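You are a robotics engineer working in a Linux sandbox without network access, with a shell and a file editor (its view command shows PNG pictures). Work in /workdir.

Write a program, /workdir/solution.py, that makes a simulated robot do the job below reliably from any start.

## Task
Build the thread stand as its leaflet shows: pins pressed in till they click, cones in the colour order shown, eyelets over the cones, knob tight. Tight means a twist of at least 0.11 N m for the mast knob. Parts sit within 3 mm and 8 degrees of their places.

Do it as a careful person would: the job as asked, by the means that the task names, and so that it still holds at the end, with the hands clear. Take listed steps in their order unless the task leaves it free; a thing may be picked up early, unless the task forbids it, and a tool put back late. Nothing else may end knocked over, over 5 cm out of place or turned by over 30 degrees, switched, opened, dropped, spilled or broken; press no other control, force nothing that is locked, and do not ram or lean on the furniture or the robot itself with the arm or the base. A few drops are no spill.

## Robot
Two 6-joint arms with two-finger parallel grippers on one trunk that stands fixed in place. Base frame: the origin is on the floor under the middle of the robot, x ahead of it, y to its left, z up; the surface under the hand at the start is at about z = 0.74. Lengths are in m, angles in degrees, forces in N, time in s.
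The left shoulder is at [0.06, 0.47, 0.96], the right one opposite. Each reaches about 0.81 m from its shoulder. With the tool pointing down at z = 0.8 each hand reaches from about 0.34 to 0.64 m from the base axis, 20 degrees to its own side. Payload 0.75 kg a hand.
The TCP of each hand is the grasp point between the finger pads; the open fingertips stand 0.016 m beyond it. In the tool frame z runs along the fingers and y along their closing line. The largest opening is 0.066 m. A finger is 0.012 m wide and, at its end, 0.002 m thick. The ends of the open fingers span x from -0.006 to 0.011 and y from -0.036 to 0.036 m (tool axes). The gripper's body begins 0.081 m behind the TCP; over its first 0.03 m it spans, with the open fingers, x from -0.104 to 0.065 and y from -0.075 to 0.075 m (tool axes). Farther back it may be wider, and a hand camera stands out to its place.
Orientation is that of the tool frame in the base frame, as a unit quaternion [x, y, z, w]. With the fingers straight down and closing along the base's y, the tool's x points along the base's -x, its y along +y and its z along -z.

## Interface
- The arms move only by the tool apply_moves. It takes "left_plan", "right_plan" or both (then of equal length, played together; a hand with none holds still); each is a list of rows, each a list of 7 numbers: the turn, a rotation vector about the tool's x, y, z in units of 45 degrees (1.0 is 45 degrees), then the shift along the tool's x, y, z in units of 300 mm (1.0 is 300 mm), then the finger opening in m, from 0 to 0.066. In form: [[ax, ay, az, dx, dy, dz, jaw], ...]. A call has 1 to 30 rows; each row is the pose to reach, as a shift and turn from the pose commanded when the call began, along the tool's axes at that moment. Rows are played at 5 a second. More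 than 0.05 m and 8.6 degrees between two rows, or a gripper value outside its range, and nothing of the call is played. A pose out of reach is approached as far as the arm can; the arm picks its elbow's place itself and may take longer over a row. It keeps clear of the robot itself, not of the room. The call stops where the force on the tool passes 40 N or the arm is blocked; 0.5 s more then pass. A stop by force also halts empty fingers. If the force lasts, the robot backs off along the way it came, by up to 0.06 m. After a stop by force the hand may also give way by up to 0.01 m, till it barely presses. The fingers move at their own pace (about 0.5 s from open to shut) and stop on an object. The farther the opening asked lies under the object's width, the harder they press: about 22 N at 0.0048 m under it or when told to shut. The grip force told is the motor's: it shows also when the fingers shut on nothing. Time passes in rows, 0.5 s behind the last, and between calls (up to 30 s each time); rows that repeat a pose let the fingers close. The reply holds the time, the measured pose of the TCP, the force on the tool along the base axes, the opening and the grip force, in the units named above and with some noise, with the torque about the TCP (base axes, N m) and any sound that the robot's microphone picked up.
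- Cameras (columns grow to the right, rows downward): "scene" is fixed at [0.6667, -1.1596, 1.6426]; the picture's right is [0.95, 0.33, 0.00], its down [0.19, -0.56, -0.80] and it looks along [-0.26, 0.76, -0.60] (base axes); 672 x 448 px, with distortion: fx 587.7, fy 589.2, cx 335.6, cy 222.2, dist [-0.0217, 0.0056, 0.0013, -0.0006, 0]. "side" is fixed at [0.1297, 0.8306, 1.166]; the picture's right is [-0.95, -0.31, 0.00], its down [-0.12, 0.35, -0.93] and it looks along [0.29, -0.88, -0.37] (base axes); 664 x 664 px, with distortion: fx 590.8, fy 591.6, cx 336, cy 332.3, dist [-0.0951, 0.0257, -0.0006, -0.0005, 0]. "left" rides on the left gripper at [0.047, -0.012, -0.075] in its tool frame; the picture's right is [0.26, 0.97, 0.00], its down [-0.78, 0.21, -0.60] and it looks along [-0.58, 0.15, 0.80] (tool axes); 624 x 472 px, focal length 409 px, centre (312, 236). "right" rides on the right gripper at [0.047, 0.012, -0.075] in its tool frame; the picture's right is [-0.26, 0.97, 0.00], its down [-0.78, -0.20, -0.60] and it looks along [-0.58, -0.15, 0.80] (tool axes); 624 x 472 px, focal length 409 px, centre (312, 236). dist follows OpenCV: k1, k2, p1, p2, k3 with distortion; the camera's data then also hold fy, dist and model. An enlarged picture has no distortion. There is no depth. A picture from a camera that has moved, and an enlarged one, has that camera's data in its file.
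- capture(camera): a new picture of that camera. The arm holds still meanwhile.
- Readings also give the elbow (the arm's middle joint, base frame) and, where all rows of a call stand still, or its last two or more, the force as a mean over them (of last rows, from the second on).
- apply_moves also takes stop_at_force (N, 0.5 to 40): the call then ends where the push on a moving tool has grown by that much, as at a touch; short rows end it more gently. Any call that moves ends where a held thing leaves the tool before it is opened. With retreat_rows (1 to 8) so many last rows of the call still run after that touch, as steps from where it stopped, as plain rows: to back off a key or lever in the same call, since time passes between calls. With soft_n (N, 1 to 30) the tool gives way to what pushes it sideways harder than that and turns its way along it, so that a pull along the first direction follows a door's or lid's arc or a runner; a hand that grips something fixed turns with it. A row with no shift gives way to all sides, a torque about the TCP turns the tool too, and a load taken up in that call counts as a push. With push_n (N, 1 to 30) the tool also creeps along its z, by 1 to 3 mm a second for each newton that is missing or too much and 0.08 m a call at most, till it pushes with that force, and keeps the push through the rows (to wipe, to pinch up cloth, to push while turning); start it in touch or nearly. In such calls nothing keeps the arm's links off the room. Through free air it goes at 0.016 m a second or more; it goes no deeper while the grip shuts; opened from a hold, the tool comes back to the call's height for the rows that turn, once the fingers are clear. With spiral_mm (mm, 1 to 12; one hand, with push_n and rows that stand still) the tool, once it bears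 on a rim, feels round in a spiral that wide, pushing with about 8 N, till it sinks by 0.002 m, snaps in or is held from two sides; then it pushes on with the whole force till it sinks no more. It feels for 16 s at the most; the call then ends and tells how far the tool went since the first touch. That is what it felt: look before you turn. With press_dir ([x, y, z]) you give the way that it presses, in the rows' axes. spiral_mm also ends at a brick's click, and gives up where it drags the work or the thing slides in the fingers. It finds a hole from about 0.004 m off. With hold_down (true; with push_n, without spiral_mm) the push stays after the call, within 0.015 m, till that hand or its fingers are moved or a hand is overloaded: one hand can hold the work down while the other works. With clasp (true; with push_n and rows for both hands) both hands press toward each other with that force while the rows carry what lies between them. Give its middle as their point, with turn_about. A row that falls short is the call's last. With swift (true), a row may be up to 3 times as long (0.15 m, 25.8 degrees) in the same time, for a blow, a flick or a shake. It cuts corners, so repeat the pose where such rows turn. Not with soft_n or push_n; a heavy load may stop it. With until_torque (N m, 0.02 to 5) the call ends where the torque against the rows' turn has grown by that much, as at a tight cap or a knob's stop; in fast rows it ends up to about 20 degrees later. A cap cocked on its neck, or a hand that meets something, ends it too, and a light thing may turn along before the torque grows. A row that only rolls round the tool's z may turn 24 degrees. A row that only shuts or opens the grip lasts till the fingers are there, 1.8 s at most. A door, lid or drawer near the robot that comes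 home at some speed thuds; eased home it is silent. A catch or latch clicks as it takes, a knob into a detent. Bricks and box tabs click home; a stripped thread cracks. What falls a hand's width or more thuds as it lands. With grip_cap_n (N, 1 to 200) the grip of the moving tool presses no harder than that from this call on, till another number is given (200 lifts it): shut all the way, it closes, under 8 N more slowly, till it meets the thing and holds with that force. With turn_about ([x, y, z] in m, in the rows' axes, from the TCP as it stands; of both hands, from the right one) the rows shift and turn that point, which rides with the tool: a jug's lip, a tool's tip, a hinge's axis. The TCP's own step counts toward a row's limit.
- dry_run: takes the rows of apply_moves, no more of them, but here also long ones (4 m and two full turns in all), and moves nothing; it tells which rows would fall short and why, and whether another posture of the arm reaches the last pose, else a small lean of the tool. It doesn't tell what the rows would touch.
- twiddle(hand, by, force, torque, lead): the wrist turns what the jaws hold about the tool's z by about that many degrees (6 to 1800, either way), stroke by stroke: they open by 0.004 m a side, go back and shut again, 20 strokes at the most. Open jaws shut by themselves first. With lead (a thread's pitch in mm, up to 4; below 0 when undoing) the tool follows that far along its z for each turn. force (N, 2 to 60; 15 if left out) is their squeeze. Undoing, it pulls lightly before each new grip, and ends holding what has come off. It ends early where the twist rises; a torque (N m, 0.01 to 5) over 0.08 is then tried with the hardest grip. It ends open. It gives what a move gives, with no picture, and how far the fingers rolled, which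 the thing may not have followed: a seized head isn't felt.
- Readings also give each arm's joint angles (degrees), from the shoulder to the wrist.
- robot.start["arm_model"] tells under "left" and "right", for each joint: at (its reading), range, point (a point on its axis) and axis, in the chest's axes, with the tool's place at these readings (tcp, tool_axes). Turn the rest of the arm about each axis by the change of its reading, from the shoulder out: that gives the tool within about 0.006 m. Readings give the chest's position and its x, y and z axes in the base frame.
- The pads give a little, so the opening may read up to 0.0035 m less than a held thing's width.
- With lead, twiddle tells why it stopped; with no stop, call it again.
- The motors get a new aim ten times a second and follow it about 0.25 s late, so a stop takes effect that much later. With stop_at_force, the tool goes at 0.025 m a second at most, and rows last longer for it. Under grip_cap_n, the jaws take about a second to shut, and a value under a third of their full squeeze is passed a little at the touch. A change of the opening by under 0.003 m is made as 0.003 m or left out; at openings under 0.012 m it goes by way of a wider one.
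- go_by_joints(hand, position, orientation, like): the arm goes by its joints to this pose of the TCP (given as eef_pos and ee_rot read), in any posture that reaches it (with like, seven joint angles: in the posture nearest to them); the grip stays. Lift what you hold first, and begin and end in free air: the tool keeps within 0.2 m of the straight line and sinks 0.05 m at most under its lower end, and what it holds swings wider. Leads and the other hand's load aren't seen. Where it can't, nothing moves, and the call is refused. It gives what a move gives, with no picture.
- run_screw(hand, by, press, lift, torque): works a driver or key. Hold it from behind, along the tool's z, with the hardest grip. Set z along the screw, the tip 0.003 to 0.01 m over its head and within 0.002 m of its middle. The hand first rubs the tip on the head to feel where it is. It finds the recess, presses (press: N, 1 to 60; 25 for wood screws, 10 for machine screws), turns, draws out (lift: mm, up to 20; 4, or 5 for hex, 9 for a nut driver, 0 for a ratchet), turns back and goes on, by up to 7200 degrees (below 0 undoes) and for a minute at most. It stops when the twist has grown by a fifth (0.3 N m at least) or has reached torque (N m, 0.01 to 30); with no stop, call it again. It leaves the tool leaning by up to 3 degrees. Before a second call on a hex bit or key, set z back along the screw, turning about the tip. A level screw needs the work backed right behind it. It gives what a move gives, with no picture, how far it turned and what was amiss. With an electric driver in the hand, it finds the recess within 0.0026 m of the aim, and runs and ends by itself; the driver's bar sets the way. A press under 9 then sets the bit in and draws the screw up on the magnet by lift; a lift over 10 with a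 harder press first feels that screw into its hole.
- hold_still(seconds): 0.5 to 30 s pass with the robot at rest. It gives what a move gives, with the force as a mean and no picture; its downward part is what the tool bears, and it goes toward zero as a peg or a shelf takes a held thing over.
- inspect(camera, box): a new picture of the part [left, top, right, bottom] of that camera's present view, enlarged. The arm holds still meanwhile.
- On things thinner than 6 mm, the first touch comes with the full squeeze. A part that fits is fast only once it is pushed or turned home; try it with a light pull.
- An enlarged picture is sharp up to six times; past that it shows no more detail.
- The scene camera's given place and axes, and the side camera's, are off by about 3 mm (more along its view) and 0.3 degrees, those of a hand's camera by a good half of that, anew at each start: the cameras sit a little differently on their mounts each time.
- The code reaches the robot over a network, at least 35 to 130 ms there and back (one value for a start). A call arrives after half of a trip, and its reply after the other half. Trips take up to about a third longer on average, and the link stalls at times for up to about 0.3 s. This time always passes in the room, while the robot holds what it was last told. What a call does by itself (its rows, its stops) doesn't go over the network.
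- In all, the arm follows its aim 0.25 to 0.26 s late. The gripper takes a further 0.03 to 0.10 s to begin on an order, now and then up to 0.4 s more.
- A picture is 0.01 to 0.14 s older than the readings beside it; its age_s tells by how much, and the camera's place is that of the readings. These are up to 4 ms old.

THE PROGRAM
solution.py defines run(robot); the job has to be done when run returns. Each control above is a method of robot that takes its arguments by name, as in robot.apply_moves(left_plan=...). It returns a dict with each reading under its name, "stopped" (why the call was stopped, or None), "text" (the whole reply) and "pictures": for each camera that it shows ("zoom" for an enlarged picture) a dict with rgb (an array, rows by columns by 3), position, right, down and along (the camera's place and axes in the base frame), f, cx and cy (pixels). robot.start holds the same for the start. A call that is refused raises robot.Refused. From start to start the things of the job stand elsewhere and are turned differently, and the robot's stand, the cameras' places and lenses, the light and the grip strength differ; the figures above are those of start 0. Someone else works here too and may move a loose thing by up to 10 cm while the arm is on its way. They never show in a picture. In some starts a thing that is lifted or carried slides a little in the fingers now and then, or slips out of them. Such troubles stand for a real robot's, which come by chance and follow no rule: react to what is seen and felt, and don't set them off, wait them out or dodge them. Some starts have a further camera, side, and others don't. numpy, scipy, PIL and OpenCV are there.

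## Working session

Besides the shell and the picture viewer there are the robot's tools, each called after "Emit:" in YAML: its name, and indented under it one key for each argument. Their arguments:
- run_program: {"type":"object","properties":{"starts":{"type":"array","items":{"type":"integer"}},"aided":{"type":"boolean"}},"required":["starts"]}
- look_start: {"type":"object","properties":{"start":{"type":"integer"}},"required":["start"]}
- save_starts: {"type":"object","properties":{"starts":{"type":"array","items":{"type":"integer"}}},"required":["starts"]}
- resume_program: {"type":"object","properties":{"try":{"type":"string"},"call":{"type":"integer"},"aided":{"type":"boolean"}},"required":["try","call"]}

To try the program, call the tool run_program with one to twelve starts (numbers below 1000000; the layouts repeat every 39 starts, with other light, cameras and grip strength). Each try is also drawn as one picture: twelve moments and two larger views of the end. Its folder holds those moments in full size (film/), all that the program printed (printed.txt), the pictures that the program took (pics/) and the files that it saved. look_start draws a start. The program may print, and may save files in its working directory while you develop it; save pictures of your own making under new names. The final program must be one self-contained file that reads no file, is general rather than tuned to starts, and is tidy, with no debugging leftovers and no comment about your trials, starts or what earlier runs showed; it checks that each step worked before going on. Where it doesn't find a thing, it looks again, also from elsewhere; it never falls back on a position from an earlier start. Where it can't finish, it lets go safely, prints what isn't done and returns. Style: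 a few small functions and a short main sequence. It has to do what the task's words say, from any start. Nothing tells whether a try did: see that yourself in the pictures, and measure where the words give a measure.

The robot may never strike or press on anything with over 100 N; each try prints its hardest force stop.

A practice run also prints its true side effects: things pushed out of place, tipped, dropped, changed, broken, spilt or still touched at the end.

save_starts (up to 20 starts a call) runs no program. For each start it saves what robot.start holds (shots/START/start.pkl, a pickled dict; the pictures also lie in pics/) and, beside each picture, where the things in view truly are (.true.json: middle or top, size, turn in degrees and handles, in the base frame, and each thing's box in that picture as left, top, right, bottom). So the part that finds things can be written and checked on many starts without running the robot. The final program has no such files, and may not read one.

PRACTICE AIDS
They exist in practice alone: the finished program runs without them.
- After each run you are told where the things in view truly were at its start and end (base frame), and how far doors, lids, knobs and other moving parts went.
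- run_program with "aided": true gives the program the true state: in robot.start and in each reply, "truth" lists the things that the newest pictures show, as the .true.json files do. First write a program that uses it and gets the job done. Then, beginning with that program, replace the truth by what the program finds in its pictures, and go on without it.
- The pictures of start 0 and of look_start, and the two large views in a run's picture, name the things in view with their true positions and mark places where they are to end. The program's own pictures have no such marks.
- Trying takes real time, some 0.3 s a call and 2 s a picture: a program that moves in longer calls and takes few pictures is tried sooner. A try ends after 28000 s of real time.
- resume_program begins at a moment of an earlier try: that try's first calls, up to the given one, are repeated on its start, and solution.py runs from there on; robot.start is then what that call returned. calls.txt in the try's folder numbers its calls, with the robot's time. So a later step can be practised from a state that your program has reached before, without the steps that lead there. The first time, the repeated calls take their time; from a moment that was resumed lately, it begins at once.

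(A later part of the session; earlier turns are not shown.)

```bash
cd /workdir && cat src/c_vision.py src/d_arm.py
```

```text
# ------------------------------------------------------------------ vision

TONES = np.array([[1, 3, 0], [1, -3, 3], [1, 0, -3]], np.float32) / 3
SIZE_ERROR = .2 * MM


def camera_pose(picture):
    pose = shift(picture['position'])
    pose[:3, :3] = Rotation.from_matrix(np.transpose([picture[k] for k in ('right', 'down', 'along')])).as_matrix()
    return pose


class Thing:
    """A part whose pose is estimated: in the room, on another thing or in a hand."""

    def __init__(self, cell, name, shape):
        self.cell, self.belief, self.name, self.shape = cell, cell.belief, name, shape
        self.slots, self.origin, self.parent = cell.belief.add(np.zeros(6)), shift(-Z), None
        self.seat, self.placed = None, False
        cell.things.append(self)

    def suppose(self, pose, sigmas, parent=None):
        """Starts afresh from a pose that may be off by so many mm and degrees along its parent's axes."""
        self.origin, self.parent = (inv(parent.pose()) @ pose if parent else pose), parent
        self.belief.fade(self.slots, np.repeat([MM, DEG], 3) * sigmas)

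    def loosen(self, sigmas):
        """Allows for a move by so many mm and degrees since the thing was last seen."""
        self.belief.cov[self.slots, self.slots] += (np.repeat([MM, DEG], 3) * sigmas) ** 2

    @property
    def known(self):
        return self.origin[2, 3] > -1

    @property
    def squash(self):
        """The share of its width that a felt pad keeps between the fingers."""
        return min((self.parent.gap + .4 * MM) / .0574, 1) if self.shape is PAD and isinstance(self.parent, Arm) else 1

    def ancestry(self):
        """The places in the belief on which the pose depends."""
        return np.r_[self.slots, self.parent.ancestry()] if self.parent else self.slots

    def local(self, x=None):
        pivot = FINGERTIP if isinstance(self.parent, Arm) else self.origin[:3, 3]
        return shift(pivot) @ twist((self.belief.x if x is None else x)[self.slots]) @ shift(-pivot) @ self.origin

    def pose(self, x=None):
        return self.parent.pose(x) @ self.local(x) if self.parent else self.local(x)

    def point(self, at=(0, 0, 0)):
        return carry(self.pose(), np.array([at]) * MM)[0]

    def distance(self, points):
        return self.shape.distance(carry(inv(self.pose()), np.atleast_2d(points)))


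class View:
    """A picture of a hand camera."""

    def __init__(self, arm, picture):
        self.arm, self.rgb = arm, picture['rgb']
        self.image = cv2.GaussianBlur(self.rgb.astype(np.float32), (0, 0), .8)
        self.f, self.centre = picture['f'], np.array([picture['cx'], picture['cy']]) - .5
        self.size = np.array(self.rgb.shape[1::-1])
        self.q, self.gap = solve(arm.read_root, camera_pose(picture) @ inv(arm.read_mount)), arm.gap
        self.other_hand = body(arm.other, arm.other.joints(), arm.other.gap, loaded=False)
        self.mask_fingers()

    def mask_fingers(self):
        self.clear = np.ones(self.rgb.shape[:2], np.uint8)
        for side, part in product((-1, 1), (FINGER, CARRIAGE)):
            corners = self.pixels(carry(inv(self.arm.mount()), (part + Y * self.gap / 2) * [1, side, 1]))
            cv2.fillConvexPoly(self.clear, cv2.convexHull(np.clip(corners, -2e4, 2e4).astype(np.int32)), 0)
        self.clear = cv2.erode(self.clear, np.ones((3, 3), np.uint8), iterations=int(self.f / 100))

    def camera(self, x=None):
        return self.arm.pose(x, self.q) @ self.arm.mount(x)

    def pixels(self, points):
        return points[..., :2] / np.maximum(points[..., 2:], 2 * MM) * self.f + self.centre

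    def enlarged(self, point, half):
        """A new picture of the part that reaches so far round a point."""
        at = carry(inv(self.camera()), point[None])[0]
        size = self.size * np.clip(2 * half * self.f / abs(at[2]) / self.size[1], 1 / 6, .99)
        corner = np.clip(self.pixels(at) - size / 2, 0, self.size - size - .01)
        return self.arm.snap([*corner, *(corner + size)])

    def sample(self, image, uv):
        flat = uv.astype(np.float32).reshape(-1, max(uv.shape[-2], 1), 2)
        values = cv2.remap(image, flat, None, cv2.INTER_LINEAR) if flat.size else np.zeros(0)
        return values.reshape(uv.shape[:-1] + image.shape[2:])

    def tones(self, uv):
        """Lightness and two hues at these pixels, against those of the table."""
        return np.log(self.sample(self.image, uv) + 6) @ TONES - self.arm.table_tone

    def on_level(self, z):
        """A grid of the picture's clear pixels, and where their rays meet a level."""
        camera, uv = self.camera(), np.argwhere(self.clear[::4, ::4])[:, ::-1] * 4
        rays = (uv - self.centre) / self.f @ camera[:3, :2].T + camera[:3, 2]
        return uv, camera[:3, 3] + rays * (z - camera[2, 3]) / np.minimum(rays[:, 2:], -.01)

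    def shows(self, points, but=()):
        """Which points, in the camera's frame, are in the picture with nothing known before them."""
        uv, camera = self.pixels(points), self.camera()
        seen = (self.sample(self.clear, uv) > 0) & ((uv > 3) & (uv < self.size - 4)).all(1)
        seen[seen] = in_sight(self.arm.cell, camera[:3, 3], carry(camera, points[seen]), self.other_hand, but)
        return seen

    def count(self, thing):
        return len(self.edges(thing, inv(self.camera()) @ thing.pose())[0])

    def edges(self, thing, pose):
        """A thing's edge points in view: in its own frame, in pixels, their normals and their tints."""
        place, along, outward, tint = thing.shape.outline(inv(pose)[:3, 3])
        place = place * [1, thing.squash, 1]
        uv, ahead, outside = (self.pixels(carry(pose, place + 1e-4 * step)) for step in (0, along, outward))
        normal = unit(ahead - uv) @ [[0, 1], [-1, 0]]
        normal *= np.sign(((outside - uv) * normal).sum(1))[:, None]
        seen = np.flatnonzero(((uv > 0) & (uv < self.size)).all(1))
        seen = seen[::len(seen) // 300 + 1]
        seen = seen[self.shows(carry(pose, place[seen]), [thing])]
        return place[seen], uv[seen], normal[seen], tint[seen]


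def in_sight(cell, eye, points, balls, but=()):
    """Which points an eye sees past some balls and the known things."""
    rays, centres = unit(points - eye), balls[0] - eye
    along = np.clip(rays @ centres.T, 0, norm(points - eye, axis=1)[:, None])
    seen = ((centres ** 2).sum(1) - 2 * along * (rays @ centres.T) + along ** 2 > (1.15 * balls[1]) ** 2).all(1)
    for thing in cell.parts:
        if thing not in but and thing.known and seen.any():
            back = inv(thing.pose())
            seen[seen] = ~thing.shape.hides(carry(back, eye[None])[0], carry(back, points[seen]))
    return seen


def contrast(change, tint):
    return np.where(tint.any(-1), (change * tint).sum(-1), norm(change, axis=-1) / 3 ** .5)


def rough_fit(view, thing, pose, root):
    """Tries poses over the likely range; returns the best, in standard deviations, and the step in pixels."""
    place, uv, normal, tint = (a[::len(a) // 150 + 1] for a in view.edges(thing, pose))
    moves = slopes(lambda w: view.pixels(carry(pose @ twist(root @ w), place)), np.zeros(6))
    _, spans, ways = np.linalg.svd((moves * normal[..., None]).sum(1), full_matrices=False)
    spans = 3.5 * spans[:4] / np.sqrt(len(uv) / 2)
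    step = next(s for s in 1.5 * 1.15 ** np.arange(60) if np.prod(2 * np.round(spans / s) + 1) < 12000)
    trials = np.array(list(product(*(np.arange(-round(s / step), round(s / step) + 1) * step * 3.5 / s for s in spans))))
    trials = trials[norm(trials, axis=1) < 4] @ ways[:4]
    image = cv2.GaussianBlur(view.image, (0, 0), .45 * step)
    at = uv + (moves @ trials.T).transpose(2, 0, 1)
    strength = contrast(view.sample(image, at + .8 * step * normal) - view.sample(image, at - .8 * step * normal), tint)
    score = (np.tanh(strength / 12) * view.sample(view.clear, at)).mean(1) - .004 * (trials ** 2).sum(1)
    return trials[score.argmax()], step


def nearest_edges(view, uv, normal, tint, reach):
    """For each point, how far along its normal the picture's edge lies, and how sure that is."""
    steps = np.arange(-reach - 1, reach + 2)[:, None]
    profile = sum(view.sample(view.image, (uv + k * normal @ [[0, 1], [-1, 0]])[:, None] + steps * normal[:, None])
                  for k in (-1, 0, 1)) / 3
    strength = contrast((profile[:, 2:] - profile[:, :-2]) / 2, tint[:, None])
    best = np.clip((strength * np.exp(-.7 * (steps[1:-1, 0] / reach) ** 2)).argmax(1), 1, 2 * reach - 1)
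    a, b, c = (strength[np.arange(len(uv)), best + k] for k in (-1, 0, 1))
    offset = best - reach + np.clip((a - c) / 2 / np.minimum(a - 2 * b + c, -1e-6), -1, 1)
    return offset, np.clip((b - 1) / 3, 0, 1) * (b >= np.maximum(a, c))


def align(view, thing, pose, spread):
    """Fits a thing to a picture: the change of its pose, its new covariance and the share of edges met."""
    root = np.linalg.cholesky(spread)
    if len(view.edges(thing, pose)[0]) < 12:
        return None, None, 0
    w, step = rough_fit(view, thing, pose, root)
    slack = np.hypot(.5, .12 * MM * view.f / norm(pose[:3, 3]))
    for reach in np.ceil(np.geomspace(max(2.5 * step, 4 * slack), 4 * slack, 5)).astype(int):
        place, uv, normal, tint = view.edges(thing, pose @ twist(root @ w))
        if len(uv) < 12:
            return None, None, 0
        miss, sure = nearest_edges(view, uv, normal, tint, reach)
        rates = slopes(lambda v: (view.pixels(carry(pose @ twist(root @ v), place)) * normal).sum(1), w)
        for scale in (1, .5, .3):
            weight = sure / (1 + (miss / (scale * reach)) ** 2) ** 2 / slack ** 2 * min(1, 60 / len(uv))
            certainty = rates.T @ (rates * weight[:, None]) + np.eye(6)
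            change = np.linalg.solve(certainty, rates.T @ (weight * miss) - w)
            w, miss = w + change, miss - rates @ change
    met = sure * (np.abs(miss) < 3 * slack)
    TRACE(view, uv + normal * (rates @ change)[:, None], met, w)  # dev
    return root @ w, root @ inv(certainty) @ root.T, met.mean() * (norm(w) < 6)


def measure(view, thing, least=.45):
    """Corrects the belief by how a thing shows in a picture; gives the share of its edges met, if enough."""
    slots = np.union1d(view.arm.ancestry(), thing.ancestry())
    pose, jacobian, spread = thing.belief.predict(lambda x: inv(view.camera(x)) @ thing.pose(x), slots)
    zoom = np.r_[inv(pose)[:3, 3], 0 * Z] * SIZE_ERROR / max(thing.shape.girth, .012)
    spread += np.outer(zoom, zoom)
    change, after, share = align(view, thing, pose, spread)
    NOTE(thing, share, change, after, least)  # dev
    if share >= least:
        thing.belief.correct(jacobian, spread, change, after)
    return share * (share >= least)


def calibrate(arm, views):
    """Finds how a camera sits on its hand, from where it shows the open fingers, and how it shows the table."""
    view, fingers = copy(views[0]), SimpleNamespace(shape=open_fingers(), squash=1)
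    view.image, view.shows = np.max([v.image for v in views], 0), lambda points, _: points[:, 2] > 0
    view.clear = np.ones_like(view.clear)
    pose, jacobian, spread = arm.belief.predict(lambda x: inv(arm.mount(x)), arm.mount_slots)
    change, after, share = align(view, fingers, pose, spread)
    fingers.name = 'fingers'; NOTE(fingers, share, change, after, .6)  # dev
    if share > .6:
        arm.belief.correct(jacobian, spread, change, after + np.diag(np.repeat([.4 * MM, .1 * DEG], 3) ** 2))
    tones = []
    for view in views:
        view.mask_fingers()
        uv, spots = view.on_level(TABLE)
        tones.append(view.tones(uv)[(np.abs(spots[:, :2] - [.44, 0]) < [.15, .55]).all(1)])
    arm.table_tone = np.median(np.concatenate(tones), 0)


def probes(shape, rest, level, random):
    """Points inside a resting thing, on the level around it and in its holes."""
    cloud = random.uniform(shape.edges[:, 0].min(0), shape.edges[:, 0].max(0), (3000, 3))
    inside = carry(rest, cloud[shape.distance(cloud) < -2 * MM])
    cloud = random.uniform(-1, 1, (60000, 3)) * (shape.span + .02) * (X + Y)
    gap = np.min([shape.distance(carry(inv(rest), cloud + Z * z)) for z in (4 * MM, 20 * MM)], 0)
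    holes = carry(rest, shape.holes) if len(shape.holes) == 7 and rest[2, 2] > .9 else np.zeros((0, 3))
    return np.r_[inside[:24], cloud[np.argsort(np.abs(gap - 5 * MM - .1 * shape.span))[:21]], holes] + level * Z


def likeness(view, shape, ground, points, spots):
    """How well a picture bears out that a thing rests at each spot (x, y, turn), and how much of it it would show."""
    back, marks = inv(view.camera()), np.zeros((2, len(spots)))
    places = spots * (X + Y) + TABLE * Z
    near = view.sample(view.clear, view.pixels(carry(back, places[:, None] + shape.span * around(5)))).any(1)
    near |= view.sample(view.clear, view.pixels(carry(back, places + points[-1, 2] * Z))) > 0
    if near.any():
        poses = (back @ shift(places[near]) @ spin(2, spots[near, 2])).astype(np.float32)
        uv = view.pixels(carry(poses, points.astype(np.float32)))
        seen, found = view.sample(view.clear, uv), view.tones(uv)
        lights = np.sort(np.where(seen[:, 24:45], found[:, 24:45, 0], 9), 1)
        found[..., 0] -= lights[np.arange(len(uv)), seen[:, 24:45].sum(1) // 2, None]
        body = np.exp(-(((found[:, :24] - shape.paint) / ([.35, .08, .08] + .25 * np.abs(shape.paint))) ** 2).sum(-1))
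        ring = np.exp(-(((found[:, 24:45] - ground.paint * (Y + Z)) / [.35, .07, .07]) ** 2).sum(-1))
        hole = np.clip(1.5 * (np.sort(found[:, 45:-1, 0])[:, 1] - found[:, -1, 0]), .15, 1) if len(points) > 45 else 1
        shown = seen[:, :24].mean(1) * np.sqrt(seen[:, 24:45].mean(1)) * seen[:, 45:].all(1)
        marks[:, near] = (body * seen[:, :24]).mean(1) * np.sqrt((ring * seen[:, 24:45]).mean(1)) * hole * (shown > 0), shown
    return marks


def sightings(cell, views, shape, middle, reach, tilt=0, ground=TABLETOP):
    """Poses, likeliest first, at which a thing of this shape may rest on some ground within reach of a point."""
    def score(spots):
        borne_out, shown = sum(likeness(view, shape, ground, points, spots) for view in views)
        return borne_out / (shown + .5)

    rest, level = shape.resting(tilt), 2 * ground.bulk[0, 2]
    points, pool = probes(shape, rest, level, cell.random), np.zeros((1, 3))
    for view in views:
        spots = view.on_level(TABLE + points[-1, 2])[1]
        spots[:, 2] = cell.random.uniform(-np.pi, np.pi, len(spots))
        spots = np.r_[spots[(np.abs(spots[:, :2] - middle[:2]) < reach).all(1)], pool[:1]]
        pool = np.r_[pool, spots[np.argsort(-likeness(view, shape, ground, points, spots)[0])[:200]]]
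    spots = apart(pool, score(pool), .1 * shape.span + 2 * MM)[:80]
    for size in np.geomspace(.15 * shape.span, MM, 8):
        steps = cell.random.normal(0, size, (12, len(spots), 3)) * [1, 1, 1 / shape.span]
        trials = spots + steps * (np.arange(12) > 0)[:, None, None]
        scores = score(trials.reshape(-1, 3)).reshape(12, -1)
        spots = trials[scores.argmax(0), np.arange(len(spots))]
    spots = apart(spots, scores.max(0), .02)
    SIGHT(np.c_[score(spots), spots] if len(spots) else [])  # dev
    return [shift([x, y, TABLE + level]) @ spin(2, turn) @ rest for x, y, turn in spots]


def apart(spots, scores, distance):
    """The spots that score, best first, without those near a better one."""
    spots = spots[np.argsort(-scores)[:(scores > .03).sum()]]
    return spots[~np.tril(cdist(spots[:, :2], spots[:, :2]) < distance, -1).any(1)]


# -------------------------------------------------------------------- arms

STIFFNESS = np.array([43, 380, 380, 76, 100, 10.4])
FRICTION = np.array([.26, .2, .48, .14, .13, .35]) * DEG
DRIFT = np.full(6, .04 * DEG)


def fill(low, high, radius):
    """Balls (x, y, z, radius) that fill a box given in mm."""
    rows = [np.linspace(a + radius, b - radius, int(np.ceil((b - a - 2 * radius) / (1.5 * radius))) + 1)
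            for a, b in zip(low, high)]
    return np.array([[*p, radius] for p in product(*rows)]) * MM


FINGER_BALLS = np.r_[np.array([[3.7 - .08 * d + x * (3 + .15 * d), 1.3 + .29 * d, 16 - d, 1.6 + .2 * d] for x in (-1, 0, 1)
                               for d in (1.5, 5, 10, 16, 24, 34, 46, 58)]) * MM, fill((-26, 2, -74), (24, 48, -48), 13)]
HAND_BALLS = np.r_[fill((-30, -77, -96), (30, 77, -68), 14), fill((-38, -36, -235), (34, 36, -90), 36),
                   fill((-116, -27, -131), (-36, 27, -85), 16), fill((40, -24, -92), (66, 24, -68), 11)]


class Arm:
    """One arm. Its joint angles are the true ones as far as they are known, unless called readings."""

    def __init__(self, cell, side):
        robot, belief = cell.robot, cell.belief
        self.cell, self.robot, self.belief, self.side = cell, robot, belief, side
        self.shoulder, self.read_root = SHOULDERS[side], shift(SHOULDERS[side])
        self.signs = np.array([1, 1, 1, 1, 1, 1] if side == 'right' else [-1, 1, 1, -1, 1, -1])
        self.offset_slots, self.drift_slots = belief.add(np.full(6, 1.5 * DEG)), belief.add(DRIFT)
        self.flex_slots = belief.add(np.array([0, .05, .15, .2, .3, .2]) * DEG)
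        self.mount_slots = belief.add(np.repeat([2 * MM, .2 * DEG], 3))
        self.root_slots = belief.add([0, 3 * MM, 4 * MM, .25 * DEG, .25 * DEG, 0])
        self.jaw, self.clicked, self.table_tone = OPEN, False, np.zeros(3)
        self.take(robot.start)
        self.read_mount = inv(self.read_pose) @ camera_pose(robot.start['pictures'][side])
        self.aim, self.doubt = self.reading - self.sag(self.reading), np.full(6, 30.)

    def take(self, reply):
        self.reply, self.gap = reply, reply[self.side + '_finger_gap']
        self.read_pose = shift(reply[self.side + '_eef_pos'])
        self.read_pose[:3, :3] = Rotation.from_quat(reply[self.side + '_ee_rot']).as_matrix()
        q = np.delete(reply[self.side + '_joint angles'], 2) * DEG * self.signs
        poses = chain(self.read_root, q)
        self.reading = q + np.linalg.pinv(levers(poses, poses[-1][:3, 3])) @ (self.read_pose - poses[-1])[:3, 3]
        self.clicked |= 'snap' in str(reply.get('heard'))
        self.force = np.array(reply.get(self.side + '_mean force', reply[self.side + '_contact_force']))  # dev

    @property
    def held(self):
        return next((thing for thing in self.cell.parts if thing.parent is self), None)

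    def ancestry(self):
        return np.arange(self.offset_slots[0], self.root_slots[-1] + 1)

    def error(self, q, x=None):
        x = self.belief.x if x is None else x
        return x[self.offset_slots] + x[self.drift_slots] + x[self.flex_slots] * weight_torques(q)

    def joints(self, x=None, reading=None):
        reading = self.reading if reading is None else reading
        return reading + self.error(reading, x)

    def root(self, x=None):
        return self.read_root @ twist((self.belief.x if x is None else x)[self.root_slots])

    def mount(self, x=None):
        return self.read_mount @ twist((self.belief.x if x is None else x)[self.mount_slots])

    def pose(self, x=None, reading=None):
        return chain(self.root(x), self.joints(x, reading))[-1]

    def sag(self, q):
        return weight_torques(q) / STIFFNESS

    def friction(self, q):
        return FRICTION + np.abs(self.sag(q)) * [0, .43, 0, 0, 0, 0]

    def send(self, aims, **options):
        """Plays the motors' aims as rows; tells whether nothing stopped them."""
        for first in range(0, len(aims), 30):
            part = aims[first:first + 30]
            steps = untwist(inv(chain(self.read_root, self.aim)[-1]) @ chain(self.read_root, part)[-1])
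            rows = np.c_[steps[:, 3:] / (45 * DEG), steps[:, :3] / .3, np.full(len(part), self.jaw)]
            before, self.aim = self.reading, part[-1].copy()
            self.take(self.robot.apply_moves(**{self.side + '_plan': rows.tolist()}, **options))
            self.belief.fade(self.drift_slots, DRIFT, np.exp(-norm(self.reading - before) / .4))
            self.doubt += .15 + 8 * norm(self.reading - before)
            if stopped := self.reply['stopped']:
                self.aim, self.doubt = self.reading.copy(), np.full(6, 30.)
                SHOW(self, 'STOPPED')  # dev
            if (thing := self.held) and ('left the tool' in str(stopped) or self.gap < .6 * HANDLING[thing.shape].width):
                thing.suppose(thing.pose(), 0)
                raise Trouble(f'the {thing.name} slipped out')
            if stopped:
                return False
        return True

    def follow(self, *legs, push=0 * Z, free=True, **options):
        """Moves along legs of (joint angles, pace), making up for sag and friction, pushing with a force."""
        aims, start = [self.aim], self.reading
        for path, pace in legs:
            wanted = np.vstack([start, path - self.error(path - self.error(path))])
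            wanted = in_rows(wanted, pace)
            ways = np.tanh(np.diff(wanted, axis=0) / (.015 * DEG))
            aims += [*(wanted[1:] - self.sag(wanted[1:]) + ways * self.friction(wanted[1:]))]
            aims, start = aims + aims[-1:] * (pace > .1), wanted[-1]
        poses = chain(self.read_root, start)
        aims = np.array(aims) + np.outer(np.arange(len(aims)) > 0, push @ levers(poses, poses[-1][:3, 3]) / STIFFNESS)
        arrived = self.send(in_rows(aims, 1.15, thin=False)[1:], **options)
        LAG(self, wanted, ways, arrived and free)  # dev
        if arrived and free:
            self.learn(ways[-1], pace < .1)
        return arrived

    def learn(self, ways, slow):
        """Corrects where the motors are thought to aim by where the joints came to rest."""
        lag, friction = self.reading - self.sag(self.reading) - self.aim, self.friction(self.reading)
        dragged = (np.abs(ways) > .9) & slow
        surprise = np.where(dragged, lag + ways * friction, lag - np.clip(lag, -1.3 * friction, 1.3 * friction))
        gain = self.doubt / (self.doubt + 1)
        self.aim, self.doubt = self.aim + gain * surprise, np.where(dragged, gain, self.doubt)

    def line(self, goal, start=None):
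        """Joint angles along the straight way to a tool pose."""
        start = self.pose() if start is None else start
        step = untwist(inv(start) @ goal)
        count = int(max(norm(step[:3]) / .01, norm(step[3:]) / (3 * DEG))) + 1
        return solve(self.root(), np.array([start @ twist(step * (k + 1) / count) for k in range(count)]))

    def slide(self, goal, pace=.6, **options):
        return self.follow((self.line(goal), pace), **options)

    def settle(self, goal, within, at=0 * Z, tries=4, legs=()):
        """Eases down to a pose, all joints on the move, until a point of the tool is near enough to its place."""
        q, above = solve(self.root(), np.array([goal, shift(5 * MM * Z) @ goal]))
        run_up = above - np.where(q - above > -.02 * DEG, .35, -.35) * DEG
        for _ in range(tries):
            self.follow(*legs, (run_up, .6), (np.linspace(run_up, q, 2)[1:], .075))
            miss, legs = carry(goal - self.pose(), at[None])[0], ()
            SHOW(self, 'settle', goal)  # dev
            if norm(miss[:2]) < within[0] and abs(miss[2]) < within[1]:
                return
        if norm(miss) > .012:
            raise Trouble(f'the {self.side} hand does not get to its place')

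    def grip(self, opening, **options):
        self.jaw = float(np.clip(opening, 0, OPEN))
        return self.send(np.array([self.aim]), **options)

    def snap(self, box=None):
        if box is None:
            return View(self, self.robot.capture(camera=self.side)['pictures'][self.side])
        return View(self, self.robot.inspect(camera=self.side, box=[float(v) for v in box])['pictures']['zoom'])


def in_rows(path, pace, thin=True):
    """Spreads a path of joint angles into steps that one row may take."""
    tools = chain(np.eye(4), path)[-1]
    steps = untwist(inv(tools[:-1]) @ tools[1:])
    sizes = np.maximum.reduce([norm(steps[:, :3], axis=1) / .04, norm(steps[:, 3:], axis=1) / (7 * DEG),
                               np.abs(np.diff(path, axis=0)).max(1) / (7 * DEG)]) / pace + 1e-9
    marks = np.r_[0, np.cumsum(sizes if thin else np.ceil(sizes))]
    at = np.linspace(0, marks[-1], int(np.ceil(marks[-1])) + 1)
    return np.stack([np.interp(at, marks, column) for column in path.T], -1)
```

```bash
cd /workdir && cat src/e_plan.py src/f_cell.py
```

```text
# ---------------------------------------------------------------- planning

FOREARM_BALLS = np.array([[0, 0, z, .04] for z in np.arange(0, .31, .05)])
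ROOM, SELF_GUARD = .025, .018
TRAVEL = np.array([.55, .55, .4, .2, .25, .15])


def balls_of(thing):
    """Balls that fill a held thing, in the tool's frame."""
    balls = np.concatenate([fill((c - h) / MM, (c + h) / MM, np.clip(h.min() / MM, 4, 14)) for c, h in
                            ((row[:3], np.maximum(row[3:6] + row[6] * (X + Y), 4 * MM)) for row in thing.shape.bulk)])
    balls = balls[thing.shape.distance(balls[:, :3]) < -.25 * balls[:, 3]]
    return np.c_[carry(thing.local(), balls[:, :3]), balls[:, 3]]


def body(arm, q, opening, loaded=True):
    """Centres and radii of balls that fill the forearm and hand, with what it holds."""
    fingers = [(FINGER_BALLS + [0, opening / 2, 0, 0]) * [1, side, 1, 1] for side in (-1, 1)]
    hand = np.concatenate([HAND_BALLS, *fingers] + ([balls_of(arm.held)] if arm.held and loaded else []))
    poses = chain(arm.root(), q)
    return (np.concatenate([carry(poses[-1], hand[:, :3]), carry(poses[2], FOREARM_BALLS[:, :3])], -2),
            np.r_[hand[:, 3], FOREARM_BALLS[:, 3]])


def gaps(arm, q, opening, skip=(), loaded=True):
    """How far each ball of the arm stays from all that is known, up to a limit, and the balls' radii."""
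    centres, sizes = body(arm, q, opening, loaded)
    radii = np.broadcast_to(sizes, centres.shape[:-1])
    as_read = body(arm, q - arm.error(q), opening, loaded)[0]
    gap = np.minimum(np.minimum(centres[..., 2] - TABLE, PLATFORM.distance(as_read) - SELF_GUARD) - radii, 2 * ROOM)
    for thing in arm.cell.things:
        if thing.parent is not arm and thing not in skip:
            pose = thing.pose()
            near = ((centres - pose[:3, 3]) ** 2).sum(-1) < (thing.shape.span + radii + 2 * ROOM) ** 2
            gap[near] = np.minimum(gap[near], thing.shape.distance(carry(inv(pose), centres[near])) - radii[near])
    others, widths = body(arm.other, arm.other.joints(), arm.other.gap, loaded=False)
    near = (np.abs(centres - (others.max(0) + others.min(0)) / 2) < np.ptp(others, axis=0) / 2 + .12).all(-1)
    gap[near] = np.minimum(gap[near], (cdist(centres[near], others) - widths).min(1) - radii[near])
    return gap, sizes


def clearance(arm, q):
    return gaps(arm, q, max(arm.gap, arm.jaw))[0].min(-1)


def waypoints(arm, ends, count):
    """Random postures that lie between two others, but higher and nearer to the shoulder."""
    random = arm.cell.random
    blend = np.clip(random.uniform(-.5, 1.5, (count, 1)), 0, 1)
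    offsets = random.uniform((-.25, -.1, 0), (.03, .2, .3), (count, 3)) * random.uniform(.15, 1, (count, 1))
    tools = shift(offsets * np.sign(arm.shoulder)) @ chain(arm.root(), ends[0] + blend * (ends[1] - ends[0]))[-1]
    q = solve(arm.root(), tools)
    return q[reachable(q)]


def shortest_path(nodes, free):
    """The nodes on a short way from the first to the second over free links, if there is one."""
    lengths = cdist(nodes, nodes)
    links = lengths * (lengths <= np.sort(lengths)[:, :14].max(1)[:, None])
    while (before := dijkstra(links, directed=False, indices=1, return_predecessors=True)[1])[0] >= 0:
        path = [0]
        while path[-1] != 1 and free(path[-1], before[path[-1]]):
            path.append(before[path[-1]])
        if path[-1] == 1:
            return path
        links[path[-1], before[path[-1]]] = links[before[path[-1]], path[-1]] = 0


def route(arm, goal, room=ROOM, count=300):
    """Legs of a way to a goal on which nothing is touched."""
    @cache
    def free(a, b):
        q = np.linspace(nodes[a], nodes[b], int(norm((nodes[a] - nodes[b]) * TRAVEL) / .012) + 4)
        needed = np.minimum((end_room - 3 * MM + 200 * room ** 2 * cdist(q * TRAVEL, ends * TRAVEL)).min(1), room)
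        return all((clearance(arm, q[k::3]) > needed[k::3]).all() for k in range(3))

    nodes = ends = np.array([arm.joints(), goal])
    end_room, legs = clearance(arm, ends), []
    if end_room[1] < -3 * MM or not reachable(goal):
        raise Trouble(f'the {arm.side} arm cannot get there')
    if free(0, 1):
        return [(np.linspace(*ends, 12)[1:], 1.)]
    spots = waypoints(arm, ends, count)
    nodes = np.r_[ends, spots[clearance(arm, spots) > room]]
    if not (path := shortest_path(nodes * TRAVEL, free)):
        if room < .01:
            raise Trouble(f'no free way for the {arm.side} arm')
        return route(arm, goal, .6 * room, count + 100)
    while path[1:]:
        last = next(k for k in range(len(path) - 1, 0, -1) if free(path[0], path[k]))
        legs, path = legs + [(np.linspace(nodes[path[0]], nodes[path[last]], 12)[1:], 1.)], path[last:]
    return legs


def go(arm, tool):
    if not arm.follow(*route(arm, solve(arm.root(), tool))):
        raise Trouble(f'the {arm.side} arm was stopped on its way')


# -------------------------------------------------------------------- cell

class Cell:
    """The two arms and all that is known of the things before them."""

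    def __init__(self, robot):
        self.robot, self.belief, self.things, self.random = robot, Belief(), [], np.random.default_rng(0)
        self.arms = left, right = Arm(self, 'left'), Arm(self, 'right')
        left.other, right.other = right, left
        self.base, self.rack = Thing(self, 'base', BASE), Thing(self, 'rack', RACK)
        self.leaflet, self.mast = Thing(self, 'leaflet', LEAFLET), Thing(self, 'mast', MAST)
        self.pins, self.pads, self.holders = ([Thing(self, name, shape) for _ in HOLES] for name, shape in
                                              [('pin', PIN), ('felt pad', PAD), ('cone holder', HOLDER)])
        self.cones = [Thing(self, f'{colour} cone', shape) for colour, shape in CONES.items()]
        self.bobbin, self.bar = Thing(self, 'bobbin', BOBBIN), Thing(self, 'guide bar', BAR)
        self.knob = Thing(self, 'knob', KNOB)
        self.parts, self.rest = list(self.things), Thing(self, 'the rest', UNSEEN)
        self.loose = self.parts[3:]
        self.rest.suppose(shift(TABLE * Z), 0)

    def room(self, points, but):
        """How far these points lie from all other things that are known."""
        return np.min([thing.distance(points) for thing in self.parts if thing is not but], 0)

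    def vacant(self, points, but):
        """The room that there is on the table under these points."""
        return self.room(points * (X + Y) + (TABLE + 5 * MM) * Z, but)


def adopt(thing, views, poses, sigmas, least=.5, parent=None):
    """Takes for a thing the pose that the pictures bear out best; tells whether any is good enough."""
    belief, outcomes = thing.belief, [(.15, thing.origin, thing.parent, thing.belief.x, thing.belief.cov)]
    twins = [other for other in thing.cell.parts if other.shape is thing.shape and other is not thing]
    for pose in poses:
        belief.x, belief.cov = outcomes[0][3].copy(), outcomes[0][4].copy()
        thing.suppose(pose, sigmas, parent)
        counts = np.array([view.count(thing) for view in views])
        order = np.argsort(-counts * thing.cell.random.uniform(.6, 1, len(views)))[:(counts > .4 * counts.max()).sum()]
        shares = np.array([measure(views[k], thing, least) for k in order])
        if all(twin.distance(thing.point(thing.shape.middle)) > 0 for twin in twins):
            outcomes.append(((np.maximum(shares, .25) - least).sum(), thing.origin, parent, belief.x, belief.cov))
    best = max(outcomes, key=lambda outcome: outcome[0])
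    ADOPT(thing, outcomes)  # dev
    _, thing.origin, thing.parent, belief.x, belief.cov = best
    return best is not outcomes[0]


def seek(things, views, middle, reach):
    """Finds like things that stand on the table within reach of a point."""
    cell, shape = things[0].cell, things[0].shape
    poses, slack = sightings(cell, views, shape, middle, reach), 4 + 70 * shape.span * (not shape.round)
    for thing in things:
        poses = [pose for pose in poses if cell.vacant(pose[None, :3, 3], thing) > 5 * MM]
        tried = poses[:4] + [pose @ spin(2, np.pi) for pose in poses[:2] if not shape.round]
        adopt(thing, views, tried, (slack, slack, .2, .05, .05, 5 * (not shape.round)))


def seek_block(thing, views, near, reach):
    """Finds the base or the rack within reach of a pose, facing the same way as that."""
    flip = shift(2 * thing.shape.bulk[0, 0] * X) @ spin(2, np.pi)
    poses = sightings(thing.cell, views, thing.shape, near[:3, 3], reach)[:5]
    poses = [pose if pose[:3, 0] @ near[:3, 0] > 0 else pose @ flip for pose in poses]
    return adopt(thing, views, poses, (25, 25, .2, .02, .02, 4), .6)


# ------------------------------------------------------------------ survey

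OUTLOOKS = [(.44, 60, -15, -50), (.5, 30, 5, 50), (.37, 60, -15, 25), (.3, 50, -15, 25), (.44, 30, -5, -50),
            (.22, 40, -15, -25), (.44, -20, -15, 50), (.3, -10, -5, 25), (.22, 0, -15, 0)]


def outlook(arm, reach, azimuth, tilt, turn):
    inward = -np.sign(arm.shoulder[1]) * DEG
    return pointing((shift(arm.shoulder) @ spin(2, azimuth * inward) @ [reach, 0, .11, 1])[:3],
                    (azimuth + turn) * inward, tilt * DEG)


def park(arm):
    tool = outlook(arm, *OUTLOOKS[-1])
    if norm(tool - arm.pose()) > .1:
        go(arm, tool)


def park_both(first):
    with suppress(Trouble):
        park(first)
    park(first.other)
    park(first)


def look_round(arm, variety):
    """Pictures from high over an arm's half of the table."""
    views = []
    for spot in OUTLOOKS:
        with suppress(Trouble):
            go(arm, outlook(arm, *(spot + variety * arm.cell.random.uniform(-1, 1, 4) * [.03, 8, 5, 25])))
            views.append(arm.snap())
    return views


def find_leaflet(cell, views):
    poses = [cell.base.pose() @ shift([x, y, .005]) @ spin(1, 30 * DEG) for x in (.12, .16) for y in (-.09, -.03, .03, .09)]
    return adopt(cell.leaflet, views, poses, (15, 20, 1, .1, .3, 4))


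def find_rods(cell, views):
    """Finds the mast at one end of the rack, and so the pins beside it."""
    ends = [cell.rack.pose() @ spin(2, turn) for turn in (0, np.pi)]
    if not adopt(cell.mast, views, [end @ shift([0, -.1, .004]) for end in ends], (1, 1, .3, .5, .5, 1.5), .35, cell.rack):
        return False
    end = min(ends, key=lambda end: (inv(end) @ cell.mast.pose())[1, 3])
    for k, pin in enumerate(cell.pins):
        pin.suppose(end @ shift([0, .1 - .05 * k, .004]), (.7, .7, .3, .7, .7, 0), cell.rack)
    return True


def recognise(cell, views, reach):
    """Looks in the pictures for all that is not yet known; gives the names of what is still missing."""
    if not (cell.base.known or seek_block(cell.base, views, shift(.47 * X), (.2, .25))):
        return ['base']
    if not cell.leaflet.known:
        find_leaflet(cell, views)
    for kind in [cell.holders, [cell.bar], [cell.rack], *([cone] for cone in cell.cones), cell.pads, [cell.knob], [cell.bobbin]]:
        if unknown := [thing for thing in kind if not thing.known]:
            seek(unknown, views, cell.base.point((30, 0, 0)), reach)
    if cell.rack.known and not cell.mast.known:
        find_rods(cell, views)
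    return [thing.name for thing in cell.things if not thing.known]


def survey(cell):
    park(cell.arms[1])
    views = []
    for variety in (0, 1, 1):
        for arm in cell.arms:
            views += look_round(arm, variety)
            if not variety:
                calibrate(arm, [view for view in views if view.arm is arm])
        if not (missing := recognise(cell, views, (.3, .6)) and recognise(cell, views, (.36, .78))):
            cell.rest.shape = SURROUNDINGS
            cell.rest.suppose(cell.base.pose(), 0)
            return views
        print('missing', missing)  # dev
    raise Trouble('not found: ' + ', '.join(missing))
```

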